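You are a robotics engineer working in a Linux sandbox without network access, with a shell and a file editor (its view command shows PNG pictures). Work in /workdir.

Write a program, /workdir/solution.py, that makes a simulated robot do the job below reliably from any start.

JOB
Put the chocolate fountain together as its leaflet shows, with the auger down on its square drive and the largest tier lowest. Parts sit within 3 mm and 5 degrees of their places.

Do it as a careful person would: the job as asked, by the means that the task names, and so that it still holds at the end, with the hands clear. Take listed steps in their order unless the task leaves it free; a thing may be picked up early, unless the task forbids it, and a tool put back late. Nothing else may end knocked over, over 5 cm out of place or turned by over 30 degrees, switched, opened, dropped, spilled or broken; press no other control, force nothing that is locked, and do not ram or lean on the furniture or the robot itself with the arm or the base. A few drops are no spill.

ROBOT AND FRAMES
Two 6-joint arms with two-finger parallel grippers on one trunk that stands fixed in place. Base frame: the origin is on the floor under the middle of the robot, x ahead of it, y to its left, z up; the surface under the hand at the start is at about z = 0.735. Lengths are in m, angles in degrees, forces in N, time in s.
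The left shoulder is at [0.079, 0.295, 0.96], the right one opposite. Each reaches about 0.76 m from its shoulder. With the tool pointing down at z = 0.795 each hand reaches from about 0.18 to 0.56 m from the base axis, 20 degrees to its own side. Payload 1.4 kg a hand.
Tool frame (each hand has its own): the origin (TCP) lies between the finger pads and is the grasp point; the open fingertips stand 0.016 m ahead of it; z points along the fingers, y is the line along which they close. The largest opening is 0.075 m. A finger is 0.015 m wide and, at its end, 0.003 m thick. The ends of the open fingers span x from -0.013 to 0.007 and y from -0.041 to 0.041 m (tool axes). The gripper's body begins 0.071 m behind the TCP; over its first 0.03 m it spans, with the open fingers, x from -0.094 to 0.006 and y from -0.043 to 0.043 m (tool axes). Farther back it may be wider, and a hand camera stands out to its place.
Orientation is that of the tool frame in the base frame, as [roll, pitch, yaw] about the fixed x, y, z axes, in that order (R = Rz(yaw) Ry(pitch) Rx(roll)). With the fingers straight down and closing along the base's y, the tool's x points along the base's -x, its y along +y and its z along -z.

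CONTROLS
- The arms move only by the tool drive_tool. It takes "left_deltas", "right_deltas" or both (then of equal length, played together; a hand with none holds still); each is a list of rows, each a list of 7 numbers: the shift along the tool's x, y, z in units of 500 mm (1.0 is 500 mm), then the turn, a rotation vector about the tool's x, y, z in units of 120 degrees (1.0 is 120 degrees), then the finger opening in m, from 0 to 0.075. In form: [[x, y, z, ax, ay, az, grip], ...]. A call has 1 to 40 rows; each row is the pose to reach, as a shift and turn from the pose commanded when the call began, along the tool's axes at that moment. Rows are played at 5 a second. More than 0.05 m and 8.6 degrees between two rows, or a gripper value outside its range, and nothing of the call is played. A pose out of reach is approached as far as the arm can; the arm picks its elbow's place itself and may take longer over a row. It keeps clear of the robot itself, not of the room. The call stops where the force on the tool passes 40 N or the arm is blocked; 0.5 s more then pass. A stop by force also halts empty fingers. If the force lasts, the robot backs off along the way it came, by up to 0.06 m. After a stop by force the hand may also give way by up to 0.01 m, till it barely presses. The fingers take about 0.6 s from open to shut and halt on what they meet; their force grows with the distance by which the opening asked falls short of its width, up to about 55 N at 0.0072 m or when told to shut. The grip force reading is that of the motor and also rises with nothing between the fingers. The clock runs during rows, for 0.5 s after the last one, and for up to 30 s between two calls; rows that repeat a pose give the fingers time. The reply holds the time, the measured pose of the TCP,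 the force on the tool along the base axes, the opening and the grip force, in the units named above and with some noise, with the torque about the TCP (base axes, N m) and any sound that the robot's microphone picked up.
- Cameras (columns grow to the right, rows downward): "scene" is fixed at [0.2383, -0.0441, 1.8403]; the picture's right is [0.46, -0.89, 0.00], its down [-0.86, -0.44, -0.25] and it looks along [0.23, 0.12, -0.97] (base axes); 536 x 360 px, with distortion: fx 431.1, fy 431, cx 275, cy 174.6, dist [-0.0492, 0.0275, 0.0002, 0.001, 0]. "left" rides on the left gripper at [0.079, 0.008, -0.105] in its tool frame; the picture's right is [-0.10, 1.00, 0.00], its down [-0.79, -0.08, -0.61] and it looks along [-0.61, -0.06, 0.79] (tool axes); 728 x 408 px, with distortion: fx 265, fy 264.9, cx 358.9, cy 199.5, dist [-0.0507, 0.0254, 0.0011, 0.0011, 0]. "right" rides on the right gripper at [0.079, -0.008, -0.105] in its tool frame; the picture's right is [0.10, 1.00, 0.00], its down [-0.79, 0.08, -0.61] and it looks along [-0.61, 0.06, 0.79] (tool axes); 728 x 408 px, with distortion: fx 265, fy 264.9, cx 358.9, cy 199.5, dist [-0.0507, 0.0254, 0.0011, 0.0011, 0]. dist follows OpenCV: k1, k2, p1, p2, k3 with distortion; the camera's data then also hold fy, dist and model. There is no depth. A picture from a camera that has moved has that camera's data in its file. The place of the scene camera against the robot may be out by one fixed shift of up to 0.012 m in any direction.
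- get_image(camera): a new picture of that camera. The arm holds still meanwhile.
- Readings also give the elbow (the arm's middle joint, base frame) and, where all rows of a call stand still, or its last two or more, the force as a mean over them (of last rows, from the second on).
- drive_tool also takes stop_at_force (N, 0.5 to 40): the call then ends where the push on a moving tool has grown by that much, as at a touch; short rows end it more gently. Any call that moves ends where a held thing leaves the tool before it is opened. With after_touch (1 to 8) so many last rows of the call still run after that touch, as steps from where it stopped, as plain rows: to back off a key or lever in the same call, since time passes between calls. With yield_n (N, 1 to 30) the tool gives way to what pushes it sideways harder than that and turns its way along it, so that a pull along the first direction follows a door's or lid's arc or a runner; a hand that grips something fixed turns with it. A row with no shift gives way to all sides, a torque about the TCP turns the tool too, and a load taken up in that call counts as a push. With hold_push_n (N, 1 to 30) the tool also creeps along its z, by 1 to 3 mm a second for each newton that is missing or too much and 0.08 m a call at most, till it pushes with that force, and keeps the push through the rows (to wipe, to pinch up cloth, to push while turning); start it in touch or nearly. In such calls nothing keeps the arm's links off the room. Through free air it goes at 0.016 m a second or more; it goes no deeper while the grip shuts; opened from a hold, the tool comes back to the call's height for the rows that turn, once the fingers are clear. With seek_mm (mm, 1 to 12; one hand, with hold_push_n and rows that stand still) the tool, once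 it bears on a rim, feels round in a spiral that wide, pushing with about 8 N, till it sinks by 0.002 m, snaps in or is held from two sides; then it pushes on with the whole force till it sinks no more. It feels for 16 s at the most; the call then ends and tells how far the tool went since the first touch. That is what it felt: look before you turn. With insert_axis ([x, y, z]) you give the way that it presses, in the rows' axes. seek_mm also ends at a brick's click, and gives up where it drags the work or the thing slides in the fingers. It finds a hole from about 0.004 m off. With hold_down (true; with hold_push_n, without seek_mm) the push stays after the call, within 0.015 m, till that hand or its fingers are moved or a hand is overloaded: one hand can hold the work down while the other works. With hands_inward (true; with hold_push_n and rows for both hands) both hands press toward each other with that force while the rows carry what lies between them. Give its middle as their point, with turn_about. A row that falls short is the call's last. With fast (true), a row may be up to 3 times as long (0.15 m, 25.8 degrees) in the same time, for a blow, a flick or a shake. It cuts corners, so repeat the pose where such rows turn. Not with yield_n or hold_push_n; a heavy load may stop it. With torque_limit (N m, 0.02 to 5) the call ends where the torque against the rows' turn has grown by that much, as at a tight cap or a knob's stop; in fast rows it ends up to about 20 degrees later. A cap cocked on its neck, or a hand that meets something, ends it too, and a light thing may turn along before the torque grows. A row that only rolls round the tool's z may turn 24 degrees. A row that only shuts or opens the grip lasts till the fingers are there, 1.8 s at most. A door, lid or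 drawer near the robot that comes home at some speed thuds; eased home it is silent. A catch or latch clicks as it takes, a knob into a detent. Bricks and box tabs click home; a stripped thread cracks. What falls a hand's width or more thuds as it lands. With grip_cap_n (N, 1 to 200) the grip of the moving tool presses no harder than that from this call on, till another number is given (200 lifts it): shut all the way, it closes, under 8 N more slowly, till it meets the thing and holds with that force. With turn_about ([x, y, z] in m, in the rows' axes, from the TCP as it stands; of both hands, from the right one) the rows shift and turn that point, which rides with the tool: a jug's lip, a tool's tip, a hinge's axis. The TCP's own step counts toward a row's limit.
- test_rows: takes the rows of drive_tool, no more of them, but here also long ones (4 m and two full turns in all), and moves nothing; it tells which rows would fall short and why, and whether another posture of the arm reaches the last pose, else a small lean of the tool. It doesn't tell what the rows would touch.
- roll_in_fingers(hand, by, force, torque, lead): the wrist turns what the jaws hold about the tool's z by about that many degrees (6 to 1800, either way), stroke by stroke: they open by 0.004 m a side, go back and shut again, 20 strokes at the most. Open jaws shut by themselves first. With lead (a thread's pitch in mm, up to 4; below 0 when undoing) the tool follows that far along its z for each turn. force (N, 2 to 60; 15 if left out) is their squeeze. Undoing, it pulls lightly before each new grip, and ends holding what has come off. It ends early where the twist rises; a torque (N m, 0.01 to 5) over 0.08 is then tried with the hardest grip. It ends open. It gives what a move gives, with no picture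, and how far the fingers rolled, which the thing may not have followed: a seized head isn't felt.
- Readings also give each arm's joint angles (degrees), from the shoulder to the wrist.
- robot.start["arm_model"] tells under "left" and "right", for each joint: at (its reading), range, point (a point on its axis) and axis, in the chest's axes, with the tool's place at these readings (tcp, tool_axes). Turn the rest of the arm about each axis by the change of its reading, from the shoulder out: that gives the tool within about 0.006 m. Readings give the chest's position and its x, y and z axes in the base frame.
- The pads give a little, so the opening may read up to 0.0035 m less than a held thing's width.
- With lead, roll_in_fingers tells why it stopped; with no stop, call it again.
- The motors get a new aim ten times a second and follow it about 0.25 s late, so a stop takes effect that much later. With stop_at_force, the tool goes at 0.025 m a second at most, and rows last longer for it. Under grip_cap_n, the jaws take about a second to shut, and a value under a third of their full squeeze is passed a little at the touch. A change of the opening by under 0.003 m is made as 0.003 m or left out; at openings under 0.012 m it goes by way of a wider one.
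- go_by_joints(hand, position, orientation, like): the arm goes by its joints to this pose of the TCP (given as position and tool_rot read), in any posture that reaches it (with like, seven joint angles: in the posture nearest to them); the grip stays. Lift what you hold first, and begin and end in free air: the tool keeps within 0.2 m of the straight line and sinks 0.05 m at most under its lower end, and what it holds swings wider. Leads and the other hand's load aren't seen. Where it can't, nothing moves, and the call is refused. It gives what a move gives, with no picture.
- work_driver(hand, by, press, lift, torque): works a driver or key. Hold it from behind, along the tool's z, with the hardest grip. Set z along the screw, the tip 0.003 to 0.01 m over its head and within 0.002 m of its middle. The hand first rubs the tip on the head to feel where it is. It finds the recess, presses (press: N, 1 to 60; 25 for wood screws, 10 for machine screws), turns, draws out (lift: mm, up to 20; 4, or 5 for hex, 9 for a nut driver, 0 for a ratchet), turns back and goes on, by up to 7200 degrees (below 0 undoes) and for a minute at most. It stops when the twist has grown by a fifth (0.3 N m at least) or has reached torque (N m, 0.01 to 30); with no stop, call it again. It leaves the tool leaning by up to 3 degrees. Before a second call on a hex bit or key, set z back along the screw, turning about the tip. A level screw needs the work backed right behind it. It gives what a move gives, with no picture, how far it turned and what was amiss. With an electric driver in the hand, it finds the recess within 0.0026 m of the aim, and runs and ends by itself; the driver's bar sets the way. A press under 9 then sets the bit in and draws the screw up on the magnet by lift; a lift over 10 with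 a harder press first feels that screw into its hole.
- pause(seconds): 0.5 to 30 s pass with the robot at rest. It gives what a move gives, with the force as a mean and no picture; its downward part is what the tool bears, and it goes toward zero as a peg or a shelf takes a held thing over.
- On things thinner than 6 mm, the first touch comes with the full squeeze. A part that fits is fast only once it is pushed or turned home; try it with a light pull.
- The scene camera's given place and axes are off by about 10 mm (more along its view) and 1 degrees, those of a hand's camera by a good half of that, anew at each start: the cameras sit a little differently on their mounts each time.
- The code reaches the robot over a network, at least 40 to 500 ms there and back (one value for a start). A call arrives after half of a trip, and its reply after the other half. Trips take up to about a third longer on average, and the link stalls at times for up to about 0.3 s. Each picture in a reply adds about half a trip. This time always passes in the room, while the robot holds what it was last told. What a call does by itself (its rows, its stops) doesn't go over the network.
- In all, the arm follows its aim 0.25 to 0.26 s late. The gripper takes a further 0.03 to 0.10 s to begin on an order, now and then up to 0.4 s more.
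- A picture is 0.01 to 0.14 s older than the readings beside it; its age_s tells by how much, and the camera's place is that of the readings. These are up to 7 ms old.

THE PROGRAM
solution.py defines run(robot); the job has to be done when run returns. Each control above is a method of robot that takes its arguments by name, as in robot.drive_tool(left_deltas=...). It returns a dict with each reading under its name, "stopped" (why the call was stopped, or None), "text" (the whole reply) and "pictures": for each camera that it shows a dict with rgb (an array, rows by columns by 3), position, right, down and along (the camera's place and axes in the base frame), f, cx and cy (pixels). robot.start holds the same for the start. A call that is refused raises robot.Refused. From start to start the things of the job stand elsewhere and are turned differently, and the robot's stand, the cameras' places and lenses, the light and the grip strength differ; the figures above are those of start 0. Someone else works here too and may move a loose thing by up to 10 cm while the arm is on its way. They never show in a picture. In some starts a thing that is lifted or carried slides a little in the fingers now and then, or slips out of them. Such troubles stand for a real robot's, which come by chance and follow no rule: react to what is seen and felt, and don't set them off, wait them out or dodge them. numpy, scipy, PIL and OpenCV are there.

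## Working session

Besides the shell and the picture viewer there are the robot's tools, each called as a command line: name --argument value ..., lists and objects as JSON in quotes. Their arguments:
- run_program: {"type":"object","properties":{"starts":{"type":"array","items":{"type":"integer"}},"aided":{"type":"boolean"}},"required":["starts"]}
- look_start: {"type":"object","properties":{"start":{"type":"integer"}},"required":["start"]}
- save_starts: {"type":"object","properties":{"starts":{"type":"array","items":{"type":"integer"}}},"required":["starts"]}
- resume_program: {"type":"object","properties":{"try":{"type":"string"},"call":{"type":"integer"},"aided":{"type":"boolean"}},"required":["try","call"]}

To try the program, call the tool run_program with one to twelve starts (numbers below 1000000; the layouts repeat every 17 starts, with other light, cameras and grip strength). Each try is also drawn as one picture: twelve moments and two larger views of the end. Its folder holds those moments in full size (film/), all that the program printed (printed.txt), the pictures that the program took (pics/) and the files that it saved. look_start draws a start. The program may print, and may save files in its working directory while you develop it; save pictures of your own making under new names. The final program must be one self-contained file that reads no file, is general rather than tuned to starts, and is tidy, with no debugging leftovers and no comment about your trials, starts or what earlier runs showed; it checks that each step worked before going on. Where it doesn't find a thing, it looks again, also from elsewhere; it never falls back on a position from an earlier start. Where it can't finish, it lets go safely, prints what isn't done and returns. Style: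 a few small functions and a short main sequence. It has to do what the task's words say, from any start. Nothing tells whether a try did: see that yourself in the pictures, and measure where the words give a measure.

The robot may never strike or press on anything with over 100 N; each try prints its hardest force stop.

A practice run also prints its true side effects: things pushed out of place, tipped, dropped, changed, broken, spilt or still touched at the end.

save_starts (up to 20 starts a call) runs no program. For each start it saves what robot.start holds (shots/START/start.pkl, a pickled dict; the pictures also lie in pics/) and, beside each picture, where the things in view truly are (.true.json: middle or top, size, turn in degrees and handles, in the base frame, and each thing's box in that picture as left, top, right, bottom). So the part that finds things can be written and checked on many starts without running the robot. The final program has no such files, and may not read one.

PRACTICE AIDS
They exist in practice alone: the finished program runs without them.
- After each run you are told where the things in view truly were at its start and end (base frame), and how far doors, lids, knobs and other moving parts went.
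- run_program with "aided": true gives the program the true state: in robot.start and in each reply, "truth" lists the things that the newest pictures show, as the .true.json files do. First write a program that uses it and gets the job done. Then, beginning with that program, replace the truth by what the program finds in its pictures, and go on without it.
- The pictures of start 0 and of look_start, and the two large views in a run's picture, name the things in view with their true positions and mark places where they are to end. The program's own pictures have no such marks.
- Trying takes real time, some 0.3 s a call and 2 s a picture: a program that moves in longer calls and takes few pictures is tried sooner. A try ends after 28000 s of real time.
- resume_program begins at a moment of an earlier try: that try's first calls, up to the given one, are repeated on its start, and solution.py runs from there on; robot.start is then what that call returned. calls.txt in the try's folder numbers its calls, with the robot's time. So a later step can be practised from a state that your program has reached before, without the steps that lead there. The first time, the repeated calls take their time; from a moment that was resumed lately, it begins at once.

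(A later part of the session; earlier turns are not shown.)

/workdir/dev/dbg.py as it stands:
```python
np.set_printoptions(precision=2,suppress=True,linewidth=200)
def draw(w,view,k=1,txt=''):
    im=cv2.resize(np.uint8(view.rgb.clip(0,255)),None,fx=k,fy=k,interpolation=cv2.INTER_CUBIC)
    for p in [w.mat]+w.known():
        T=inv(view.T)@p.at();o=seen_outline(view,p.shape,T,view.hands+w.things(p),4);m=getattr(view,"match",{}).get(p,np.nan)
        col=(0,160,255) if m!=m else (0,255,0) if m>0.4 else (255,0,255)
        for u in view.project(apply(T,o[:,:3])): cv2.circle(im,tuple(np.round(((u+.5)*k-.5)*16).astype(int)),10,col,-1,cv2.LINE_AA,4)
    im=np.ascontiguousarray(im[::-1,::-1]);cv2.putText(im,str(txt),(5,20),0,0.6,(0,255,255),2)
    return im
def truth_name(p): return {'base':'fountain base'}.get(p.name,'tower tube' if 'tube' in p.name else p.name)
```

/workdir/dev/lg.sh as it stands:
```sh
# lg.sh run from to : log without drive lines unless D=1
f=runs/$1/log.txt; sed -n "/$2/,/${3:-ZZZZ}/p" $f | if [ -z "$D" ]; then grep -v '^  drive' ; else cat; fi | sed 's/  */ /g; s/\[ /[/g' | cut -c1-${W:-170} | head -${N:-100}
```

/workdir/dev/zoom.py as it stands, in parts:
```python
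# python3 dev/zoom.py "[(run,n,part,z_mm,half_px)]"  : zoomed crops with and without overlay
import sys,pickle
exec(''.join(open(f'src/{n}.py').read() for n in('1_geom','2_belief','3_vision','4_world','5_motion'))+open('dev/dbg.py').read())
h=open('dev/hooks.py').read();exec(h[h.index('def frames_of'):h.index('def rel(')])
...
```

View /workdir/tmp/a.png

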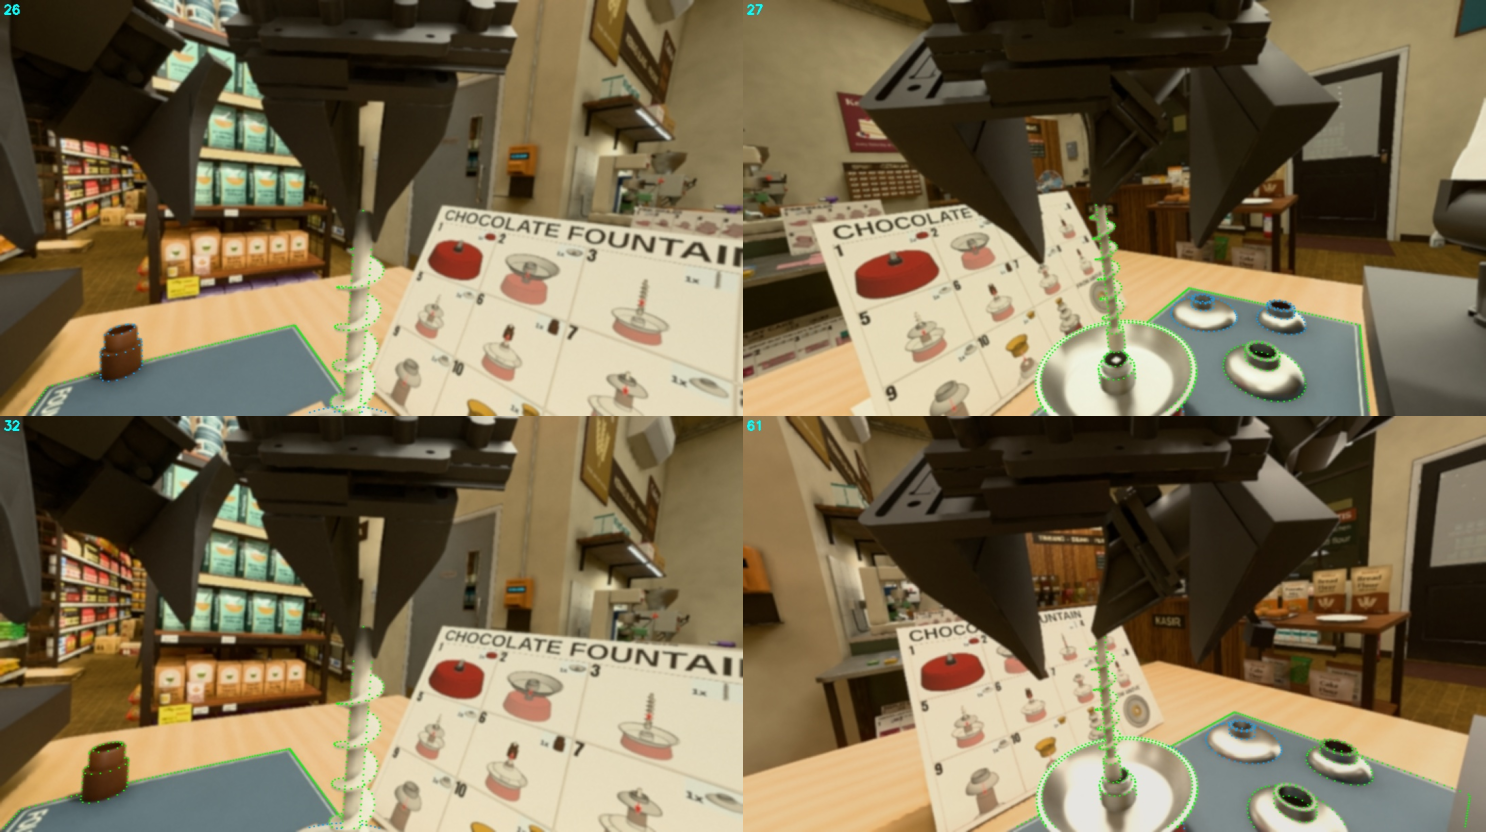

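```bash
cd /workdir && grep -n "auger@" runs/012_start26/log.txt | grep drive | sed 's/  */ /g; s/\[ /[/g' | sed 's/.* F / F /' | awk 'NR<16 || NR%9==0' | cut -c1-120; grep -n "PRINT\|sound\|heard" runs/012_start2[036]/log.txt runs/012_start33/log.txt | cut -c1-200 | head -24
```

```text
 F [1 0 0] g9.0/56 auger@[-1.5 -3.4 32.9] t[0.8 0.7] y-0 T[381 -86 928]/2/-78 
 F [0 1 0] g9.0/56 auger@[-1.9 -1.4 30.6] t[0.6 0.4] y0 T[382 -85 926]/1/-79 
 F [-1 0 -2] g9.0/56 auger@[0.5 -0.9 32.5] t[0.4 0.3] y-0 T[383 -84 928]/1/-79 
 F [-1 -1 -1] g9.0/56 auger@[-0.3 -0.5 27.6] t[0.5 0.3] y-0 T[382 -84 923]/1/-79 
 F [1 0 1] g9.0/56 auger@[1.3 -0.3 22.6] t[0.2 0.2] y-0 T[383 -83 918]/1/-79 
 F [0 0 0] g9.0/56 auger@[-1.5 -0.6 17.7] t[0.5 0.4] y-0 T[382 -84 913]/1/-79 
 F [0 0 0] g9.0/56 auger@[1.2 0.9 16.9] t[0. 0.1] y-0 T[384 -82 913]/1/-79 
 F [-1 0 2] g9.0/56 auger@[2.3 1.5 16.5] t[-0.2 -0. ] y-0 T[385 -82 913]/0/-79 
 F [-2 -2 4] g9.0/56 auger@[2.4 2.9 17. ] t[-0.6 -0.4] y0 T[384 -82 913]/0/-79 
 F [0 -1 0] g9.0/56 auger@[3.4 2.5 17.4] t[-0.9 -0.6] y0 T[384 -82 913]/0/-79 
 F [0 1 -1] g9.0/56 auger@[-3.2 -2.4 19.9] t[0.5 0.2] y-0 T[379 -85 916]/1/-79 
 F [0 1 0] g9.0/56 auger@[0.3 -0.5 21.4] t[0.3 0.2] y-0 T[383 -84 917]/1/-79 
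 F [0 0 0] g9.0/56 auger@[-0.4 -0. 17.8] t[0.2 0.2] y-0 T[382 -83 913]/1/-79 
 F [0 -1 6] g9.0/56 auger@[0.7 -1.8 15.4] t[0.1 0.2] y-0 T[382 -85 911]/1/-79 
 F [-1 -1 2] g9.0/56 auger@[0.4 -0.6 15.4] t[-0.1 -0.1] y-0 T[382 -85 911]/1/-79 
 F [0 0 1] g9.0/56 auger@[2. 2.9 17.8] t[-0.2 -0.2] y-0 T[384 -81 913]/0/-80 
 F [-1 -1 2] g9.0/56 auger@[3.7 1.1 17.4] t[-0.4 -0.2] y-1 T[385 -83 913]/0/-81 
 F [0 1 2] g9.0/56 auger@[3.2 1.1 17. ] t[-0.5 -0.3] y2 T[385 -83 913]/0/-78 
 F [0 -1 1] g9.0/56 auger@[3.2 0.2 16.5] t[-0.3 -0.1] y6 T[385 -82 913]/1/-75 
 F [0 -1 0] g9.0/56 auger@[-2.2 -1.2 20.8] t[0.2 0.3] y23 T[379 -84 916]/1/-57 
 F [-1 -1 0] g9.0/56 auger@[-3.9 -4.2 20.8] t[0.2 0.3] y-18 T[378 -87 916]/1/-99 
 F [-1 0 3] g9.0/55 auger@[4.3 1.4 17.9] t[-1.5 -1.3] y-18 T[383 -83 913]/1/-98 
 F [-1 -1 3] g9.0/56 auger@[4. 1. 17.5] t[-0.6 -0.4] y4 T[385 -84 913]/0/-78 
 F [-1 0 1] g9.0/56 auger@[1.9 -0.3 16.6] t[-0. 0.1] y-2 T[383 -83 913]/1/-78 
 F [0 0 0] g9.0/56 auger@[0.2 -0.7 31.9] t[0.2 0.2] y0 T[381 -84 928]/1/-77 
 F [-1 0 -1] g9.0/56 auger@[-1.6 -1. 20.8] t[0.1 0.3] y0 T[380 -84 917]/1/-79 
 F [0 0 -1] g9.0/56 auger@[-0.1 -0.5 19.1] t[0.3 0.3] y0 T[382 -84 915]/1/-82 
 F [0 0 0] g9.0/55 auger@[-0.8 -0.1 17.3] t[0.4 0.5] y1 T[382 -83 913]/1/-85 
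 F [0 0 2] g9.0/56 auger@[3.3 2.9 16.8] t[-0.7 -0.2] y-4 T[384 -81 913]/0/-87 
 F [-1 -1 2] g9.0/56 auger@[3.7 3.5 16.1] t[-0.1 -0.1] y-0 T[385 -81 913]/1/-83 
 F [1 -1 1] g9.0/56 auger@[0.9 1.6 17.8] t[0.1 0.2] y1 T[383 -81 915]/1/-82 
 F [0 0 -1] g9.0/56 auger@[-4. -4.1 18.3] t[0.1 0.3] y-12 T[378 -88 915]/1/-96 
 F [-2 1 -2] g9.0/56 auger@[-2.1 -6.2 12.8] t[0.7 0.9] y10 T[381 -86 908]/1/-86 
 F [-2 -1 3] g9.0/56 auger@[1.6 2.3 9.7] t[0.4 0.4] y11 T[383 -83 905]/2/-87 
 F [2 -1 0] g9.0/56 auger@[-5.4 -4.7 3.7] t[1. 1.] y-3 T[380 -86 899]/1/-95 
 F [-1 -1 -1] g8.8/56 auger@[-0.2 -0.6 24.6] t[0.3 0.4] y0 T[381 -82 922]/1/-87 
 F [0 0 0] g8.8/56 auger@[-4. -1.7 19.1] t[0.2 0.1] y0 T[378 -86 915]/1/-91 
 F [0 0 -2] g8.8/56 auger@[-3.1 -1. 17.3] t[0.4 0.3] y0 T[379 -84 914]/1/-90 
 F [0 0 0] g8.8/56 auger@[-3. -3. 18.] t[0.2 0.4] y-0 T[378 -86 914]/1/-91 
 F [0 1 -1] g8.8/56 auger@[2.9 0.8 8.1] t[-1.4 -0.4] y-0 T[381 -85 905]/1/-90 
runs/012_start20/log.txt:333:PRINT middle tube: it doesn't go down
runs/012_start20/log.txt:608:PRINT crown: no grip was found
runs/012_start20/log.txt:611:PRINT crown: no grip was found
runs/012_start20/log.txt:614:PRINT crown: no grip was found
runs/012_start20/log.txt:617:PRINT crown: no grip was found
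runs/012_start20/log.txt:620:PRINT crown: no grip was found
runs/012_start20/log.txt:623:PRINT crown: no grip was found
runs/012_start20/log.txt:626:PRINT crown: no grip was found
runs/012_start20/log.txt:629:PRINT crown: no grip was found
runs/012_start20/log.txt:632:PRINT crown: no grip was found
runs/012_start20/log.txt:635:PRINT crown: no grip was found
runs/012_start20/log.txt:638:PRINT crown: no grip was found
runs/012_start20/log.txt:641:PRINT crown: no grip was found
runs/012_start20/log.txt:644:PRINT crown: no grip was found
runs/012_start20/log.txt:647:PRINT crown: no grip was found
runs/012_start20/log.txt:650:PRINT crown: no grip was found
runs/012_start20/log.txt:653:PRINT crown: no grip was found
runs/012_start20/log.txt:656:PRINT crown: no grip was found
runs/012_start20/log.txt:659:PRINT crown: no grip was found
runs/012_start20/log.txt:662:PRINT crown: no grip was found
runs/012_start20/log.txt:665:PRINT crown: no grip was found
runs/012_start20/log.txt:666:PRINT Not done: crown
runs/012_start23/log.txt:42:PRINT basin: it slipped out of the fingers
runs/012_start23/log.txt:472:PRINT large tier: no clear way was found
```

```bash
cd /workdir && N=44 W=150 bash dev/lg.sh 012_start23 'PICK middle' | grep -v "PLAN\|0.381, 0.342\|0.36, 0.135"
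```

```text
PICK middle tube c450 rt1720
 = plan ('left', 'tilts', [39, 39], 'q', [array([7., 18., 132., 20., 128., 73.]), array([39., 15., 107., 19., 83., -8.])], 'cost 1.4', '')
 look 137 l c453 midd:82 mat:100 d [0.3 -1.1 -0.5]
 look 138 l c455 midd:94 mat:99 d [-0.1 0.2 -0.1]
 look 139 l c458 midd:95 mat:99 d [0.1 -0.1 0. ] middle tube@[-24. 331. -121.7] t[-0.4 0.4] dh[0.4 0.5 0. 0.4 -0.2]
 look 140 l c460 midd:97 mat:100 d [-0.2 0. -0.2] middle tube@[-25.4 331.1 -64.8] t[0.1 0.3] dh[0. 0.1 -0. -0. -0. ]
PLACE left c460 rt1752
 = plan ('left', 'tilts', [39, 39], 'q', [array([7., 10., 126., 34., 128., 72.]), array([39., 15., 107., 20., 83., -8.])], 'cost 0.8', '')
 look 141 l c463 basi:85 auge:59 midd:91 medi:75 crow:61 mat:95 d [-0.2 0.2 -0.4] middle tube@[0. 1.8 124.7] t[0.5 -1.1] dh[0. 0.1 -0. 0. -0. ]
 look 142 r c464 basi:96 auge:71 lowe:72 larg:76 midd:87 uppe:73 mat:97 d [-0.2 0.4 -0.2] middle tube@[0.2 1.6 124.7] t[0.5 -1.1] dh[0. 0.1 -0. 0. -0.
DESCEND left c464 rt1772
 look 143 l c472 basi:88 auge:68 lowe:67 larg:65 midd:88 medi:74 smal:73 mat:96 d [-0.1 -0.4 -0.1] middle tube@[-0.3 -0.9 29.5] t[-0. -0.8] dh[-0. 0.1
 look 144 r c473 basi:95 lowe:78 larg:76 midd:86 uppe:74 mat:98 d [-0. 0. -0.1] middle tube@[-0.4 -0.6 29.6] t[-0. -0.8] dh[-0. -0.1 0.1 0. -0. ]
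DESCEND left c473 rt1810
 look 145 l c484 basi:87 auge:40 larg:68 midd:89 medi:81 smal:69 mat:92 d [0.2 0.4 0. ] middle tube@[0.2 -1.1 -0.1] t[-0.1 -0.5] dh[-0. -0.2 -0.1 -0.3
 look 146 r c485 basi:96 larg:85 midd:86 uppe:76 mat:94 d [-0.1 0.1 -0.1] middle tube@[0.1 -0.9 -0.1] t[-0.1 -0.6] dh[-0. -0.1 0. -0. -0. ]
RELEASE left c485 rt1888
 TRUTH tower tube (0.406, 0.012, 0.899) 0 0
 look 147 l c487 basi:89 auge:59 larg:68 midd:87 medi:77 smal:71 mat:90 d [-0.4 -0.4 -0. ]
 look 148 l c489 basi:86 auge:43 larg:69 midd:76 medi:71 mat:82 d [-0.7 -0.3 -0.5]
 look 149 r c490 basi:96 auge:78 larg:82 midd:82 uppe:76 mat:97 d [0. -0. -0.]
 = place middle tube@[0.4 -0.1 -0.3] t[0.2 -0.2]
PICK medium tier c490 rt1900
 = plan ('right', 'tilts', [40, 40], 'q', [array([17., 17., 144., -20., 88., -2.]), array([40., 15., 106., 19., 83., -8.])], 'cost 1.5', '')
 look 150 r c493 base:84 basi:59 auge:35 lowe:100 larg:87 midd:61 medi:85 crow:77 mat:93 d [1.3 0.4 0.8]
 look 151 r c495 base:81 basi:84 larg:59 midd:44 medi:86 smal:83 crow:75 mat:73 d [2.2 0.2 1.3]
 look 152 r c500 base:75 basi:56 larg:57 midd:55 medi:85 smal:85 crow:73 mat:58 d [0.9 -0.1 0.3] medium tier@[3.8 -197.2 -140.8] t[-0.1 -0.3] dh[-1.1 
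 look 153 r c502 base:76 basi:51 auge:29 larg:85 midd:73 medi:89 smal:86 mat:94 d [-0.4 -0.5 -0.1] medium tier@[-0.5 -197.6 -86.3] t[0.9 -0. ] dh[-0. 
PLACE right c502 rt1933
 = plan ('right', 'tilts', [39, 40], 'q', [array([17., 6., 139., -3., 88., -2.]), array([38., 18., 102., 23., 76., -18.])], 'cost 0.9', '')
 look 154 r c505 basi:35 auge:15 midd:32 medi:75 uppe:83 mat:99 d [-0.8 -0.1 -0.7] medium tier@[-2.6 -2.4 102. ] t[1.3 0.2] dh[0.1 0. 0.1 0. -0. ]
 look 155 l c506 basi:70 auge:72 larg:59 midd:65 medi:67 mat:90 d [-0.4 1. 0.1] medium tier@[-2. -0.6 101.5] t[1.2 0.2] dh[0.1 0. -0.1 -0. -0. ]
DESCEND right c506 rt1950
 look 156 r c512 basi:15 auge:49 larg:45 midd:22 medi:78 uppe:84 mat:99 d [-1.1 0.4 -0.2] medium tier@[-1.8 -0.3 29.6] t[0.2 -0.3] dh[0.2 0. 0. 0.2 -0
 look 157 l c513 basi:83 larg:61 medi:77 mat:87 d [0.1 0.4 0. ] medium tier@[-0.1 3. 28.5] t[-0.8 -0.6] dh[3.2 1.3 -1.1 -0.5 -1. ]
DESCEND right c513 rt1970
 look 158 r c520 basi:37 auge:44 larg:40 midd:19 medi:76 uppe:90 mat:97 d [-0.7 0.7 -0. ] medium tier@[1.3 1.5 23. ] t[0.2 -0.4] dh[-3. -1.2 0.8 0.1 2
 look 159 l c521 basi:71 larg:63 medi:78 mat:86 d [-0.1 0.1 0. ] medium tier@[2.3 3.5 22.2] t[-0.4 0.1] dh[1.9 0.7 -0.8 -0.8 -0.1]
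DESCEND right c521 rt2015
 look 160 r c529 basi:59 auge:63 larg:49 midd:36 medi:80 uppe:69 mat:98 d [-0.3 1. 0.9] medium tier@[1.2 2.5 23.9] t[-0.7 -1.7] dh[-1.7 -0.7 0.9 0.7 0
```

```bash
cd /workdir && for s in 20 23 26 33; do grep -h "= measure_drive\|TRUTH fountain" runs/012_start$s/log.txt | head -2; D=1 N=24 W=230 bash dev/lg.sh 012_start$s 'PICK auger' DESCEND | grep -o "y-\?[0-9]\+ \|T\[.*" | tr '\n' ' '; echo; done; D=1 N=60 W=200 bash dev/lg.sh 012_start20 'PICK middle' | grep -v PLAN | sed 's/^ drive.* L /L/' | tail -48 | cut -c1-150
```

```text
      TRUTH fountain base (0.385, 0.025, 0.787) 0 -90.0
 = measure_drive 0.07672922562047868
y-0  T[415 152 889]/1/-90  y-1  y0  T[386 26 928]/2/-89  T[386 25 928]/2/-89  y-0  y0  
      TRUTH fountain base (0.406, 0.012, 0.787) 0 -170.0
 = measure_drive 10.082810585758958
y-10  T[564 101 886]/1/-90  y-10  y-0  T[405 15 933]/1/-77  T[406 14 933]/1/-77  y-3  y-2  
      TRUTH fountain base (0.381, -0.086, 0.787) 0 -90.0
 = measure_drive 12.001332967763487
y-12  T[411 39 888]/0/-90  y-12  y-0  T[381 -86 928]/2/-78  T[381 -85 928]/2/-78  y-0  y0  
      TRUTH fountain base (0.491, -0.133, 0.787) 0 -178.0
 = measure_drive 3.701815423083966
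y-3  T[513 0 885]/1/-90  y-3  y-0  T[493 -133 931]/1/-87  T[493 -133 931]/1/-87  y-0  y1  
L[0. 0. 0.] F [1 0 -1] g32.1/55 T[346 145 834]/1 
 look 64 l c196 base:82 basi:43 auge:41 larg:73 midd:78 medi:81 crow:85 mat:98 d [-0.3 -0.3 -0. ] middle tube@[-40.1 125.2 -65.3] t[1.4 -0.7] dh[-0.1 
PLACE left c196 rt637
 = plan ('left', 'tilts', [40, 41], 'q', [array([21., -2., 141., 9., 66., -32.]), array([40., 8., 115., 16., 84., -7.])], 'cost 0.7', '')
L[0. 0. 0.] F [1 0 1] g32.1/55 middle tube@[1.8 -1.5 123.3] t[0.4 -0.4] T[389 20 1022]/0 
L[0. 0. 0.] F [0 1 0] g74.8/0 T[389 20 1022]/0 
 look 65 l c199 basi:65 auge:48 midd:91 smal:90 mat:93 d [-0.1 -0.5 0.3] middle tube@[2. -2.9 122.8] t[0.2 -0.4] dh[0.1 -0.2 -0. -0.1 -0.1]
 look 66 r c200 basi:95 auge:66 lowe:75 larg:76 midd:84 mat:99 d [-0.3 -0.8 0.3] middle tube@[2.7 -3.8 122.5] t[0.2 -0.3] dh[0. -0.1 -0. -0. 0. ]
DESCEND left c200 rt652
L[0. 0. 0.] F [0 0 -2] g32.1/56 middle tube@[-1. 0.3 118.7] t[0.4 -0.5] T[385 23 1018]/0 
L[0.4 -0.1 -0. ] F [0 0 -1] g32.1/55 middle tube@[0.4 0.7 104.2] t[0.1 -0.3] T[385 23 1004]/1 
L[0.2 -0.4 -0. ] F [1 -1 0] g32.1/55 middle tube@[-0.9 0.7 85.7] t[0.1 -0.2] T[384 24 985]/1 
 TRUTH auger (0.388, 0.023, 0.895) 3 -90.0
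L[0.6 -0.7 -0. ] F [0 0 3] g32.1/55 middle tube@[7.5 -5.9 79.8] t[-2. 1.5] T[392 18 979]/3 
 look 67 l c205 basi:93 auge:22 larg:58 midd:88 smal:87 mat:96 d [-0.1 -0.6 0.4] middle tube@[7.6 -6.6 80.2] t[-2.2 1.5] dh[0.1 -0.1 -0. 0. -0.1]
 look 68 r c206 basi:95 auge:24 lowe:81 larg:81 midd:79 mat:99 d [-0.1 0. 0. ] middle tube@[8. -7. 80.1] t[-2.3 1.6] dh[0.1 -0.1 -0. -0.1 -0. ]
DESCEND left c206 rt669
 TRUTH auger (0.385, 0.025, 0.895) 0 -90.0
L[0.6 -0.7 -0. ] F [-1 0 -1] g32.1/55 middle tube@[-0.1 0.4 82.8] t[0. -0.2] T[385 24 981]/0 
 TRUTH auger (0.389, 0.022, 0.895) 4 -90.0
L[0.6 -0.8 -0. ] F [-1 0 4] g32.1/55 middle tube@[8.4 -7.3 79.7] t[-2.3 1.5] T[393 18 979]/3 
 look 69 l c209 basi:93 auge:30 larg:59 midd:87 smal:89 mat:94 d [0.4 0.1 0.3] middle tube@[9. -7.2 79.9] t[-2.5 1.5] dh[0.1 0. -0. 0.1 -0.1]
 look 70 r c210 basi:96 auge:26 lowe:83 larg:78 midd:79 mat:99 d [-0.1 0.1 -0.1] middle tube@[9.1 -7.2 80. ] t[-2.6 1.6] dh[0.1 -0.1 -0. -0.1 -0. ]
DESCEND left c210 rt684
 TRUTH auger (0.385, 0.025, 0.895) 0 -90.0
L[0.6 -0.8 -0. ] F [1 -2 1] g32.1/55 middle tube@[1.6 0.8 83. ] t[-0. -0.2] T[385 23 982]/0 
L[-0. -1.2 0. ] F [-2 1 -1] g32.1/55 middle tube@[0.5 0.3 82.3] t[0. -0.4] T[385 24 981]/1 
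 TRUTH auger (0.388, 0.022, 0.895) 3 -90.0
L[-0.2 -1.3 -0. ] F [0 0 3] g32.1/55 middle tube@[9.7 -8.7 79.9] t[-2.4 1.8] T[394 16 979]/3 
 look 71 l c214 basi:93 auge:33 larg:60 midd:87 smal:90 mat:95 d [-0.2 -0.2 0.1] middle tube@[9.6 -8.9 80. ] t[-2.4 1.7] dh[0. 0.1 -0. 0.1 -0. ]
 look 72 r c215 basi:96 auge:32 lowe:80 larg:77 midd:83 mat:99 d [-0. 0.1 -0. ] middle tube@[9.8 -9. 80.1] t[-2.5 1.8] dh[0. -0.1 0. -0.1 -0. ]
DESCEND left c215 rt703
 TRUTH auger (0.385, 0.025, 0.895) 0 -90.0
L[-0.2 -1.3 -0. ] F [-1 0 -2] g32.1/55 middle tube@[0.4 0.2 84.3] t[-0.1 -0.4] T[385 23 984]/1 
 TRUTH auger (0.389, 0.023, 0.895) 3 -90.0
L[-0.3 -1.4 -0. ] F [0 0 4] g32.1/55 middle tube@[8.3 -7.6 79.4] t[-2.1 1.5] T[393 17 979]/3 
 look 73 l c218 basi:96 auge:23 larg:64 midd:86 smal:89 mat:96 d [0.3 -0.2 0.4] middle tube@[8.7 -7.8 79.8] t[-2.1 1.5] dh[0. 0.1 -0. 0.1 -0. ]
 look 74 r c219 basi:96 auge:22 lowe:81 larg:78 midd:80 mat:99 d [-0. 0. -0.] middle tube@[8.8 -7.8 80. ] t[-2.2 1.5] dh[0. -0. 0. -0. -0.]
DESCEND left c219 rt718
 TRUTH auger (0.385, 0.025, 0.895) 0 -91.0
L[-0.3 -1.4 -0. ] F [0 -1 -1] g32.1/55 middle tube@[-0.4 -1. 80.7] t[0.1 -0.2] T[384 23 980]/0 
 TRUTH auger (0.388, 0.022, 0.895) 3 -91.0
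L[-0.1 -1.4 -0. ] F [-1 0 4] g32.1/55 middle tube@[10.2 -9.2 80.3] t[-2.6 1.9] T[394 15 980]/3 
 look 75 l c222 basi:95 auge:68 larg:66 midd:86 smal:89 mat:95 d [-0.3 -0.1 -0.3] middle tube@[9.8 -9.1 80. ] t[-2.5 1.7] dh[-0. 0.1 -0. 0.1 0. ]
 look 76 r c223 basi:96 auge:51 lowe:81 larg:79 midd:84 mat:99 d [-0.1 0.1 -0. ] middle tube@[10. -9.2 80.2] t[-2.5 1.8] dh[0. -0. 0. -0. -0.]
DESCEND left c223 rt733
 TRUTH auger (0.385, 0.025, 0.895) 0 -90.0
L[-0.1 -1.4 -0. ] F [1 0 0] g32.1/56 middle tube@[0.5 -1.6 82.5] t[-0.1 -0.3] T[386 22 982]/0 
```

```bash
cd /workdir && export OMP_NUM_THREADS=1 OPENBLAS_NUM_THREADS=1; sed -i "s#open(f'src/{n}.py')#open(f'{os.environ.get(\"SRC\",\"src\")}/{n}.py')#; s/^import sys,pickle/import sys,pickle,os/" dev/zoom.py; grep -A3 MEASURE_DRIVE runs/012_*/log.txt | grep -o "012_start...log.txt-    look [0-9]*"; grep -A4 MEASURE_DRIVE runs/012_*/log.txt | grep -o "012_start...log.txt-    look [0-9]*" | uniq; SRC=tmp/src012 python3 dev/zoom.py "[('012_start26',21,0,80,26),('012_start23',56,0,80,26),('012_start33',21,0,80,26),('012_start20',21,0,80,26)]"
```

```text
012_start20/log.txt-    look 21
012_start23/log.txt-    look 56
012_start26/log.txt-    look 21
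012_start33/log.txt-    look 21
012_start20/log.txt-    look 21
012_start23/log.txt-    look 56
012_start26/log.txt-    look 21
012_start33/log.txt-    look 21
```

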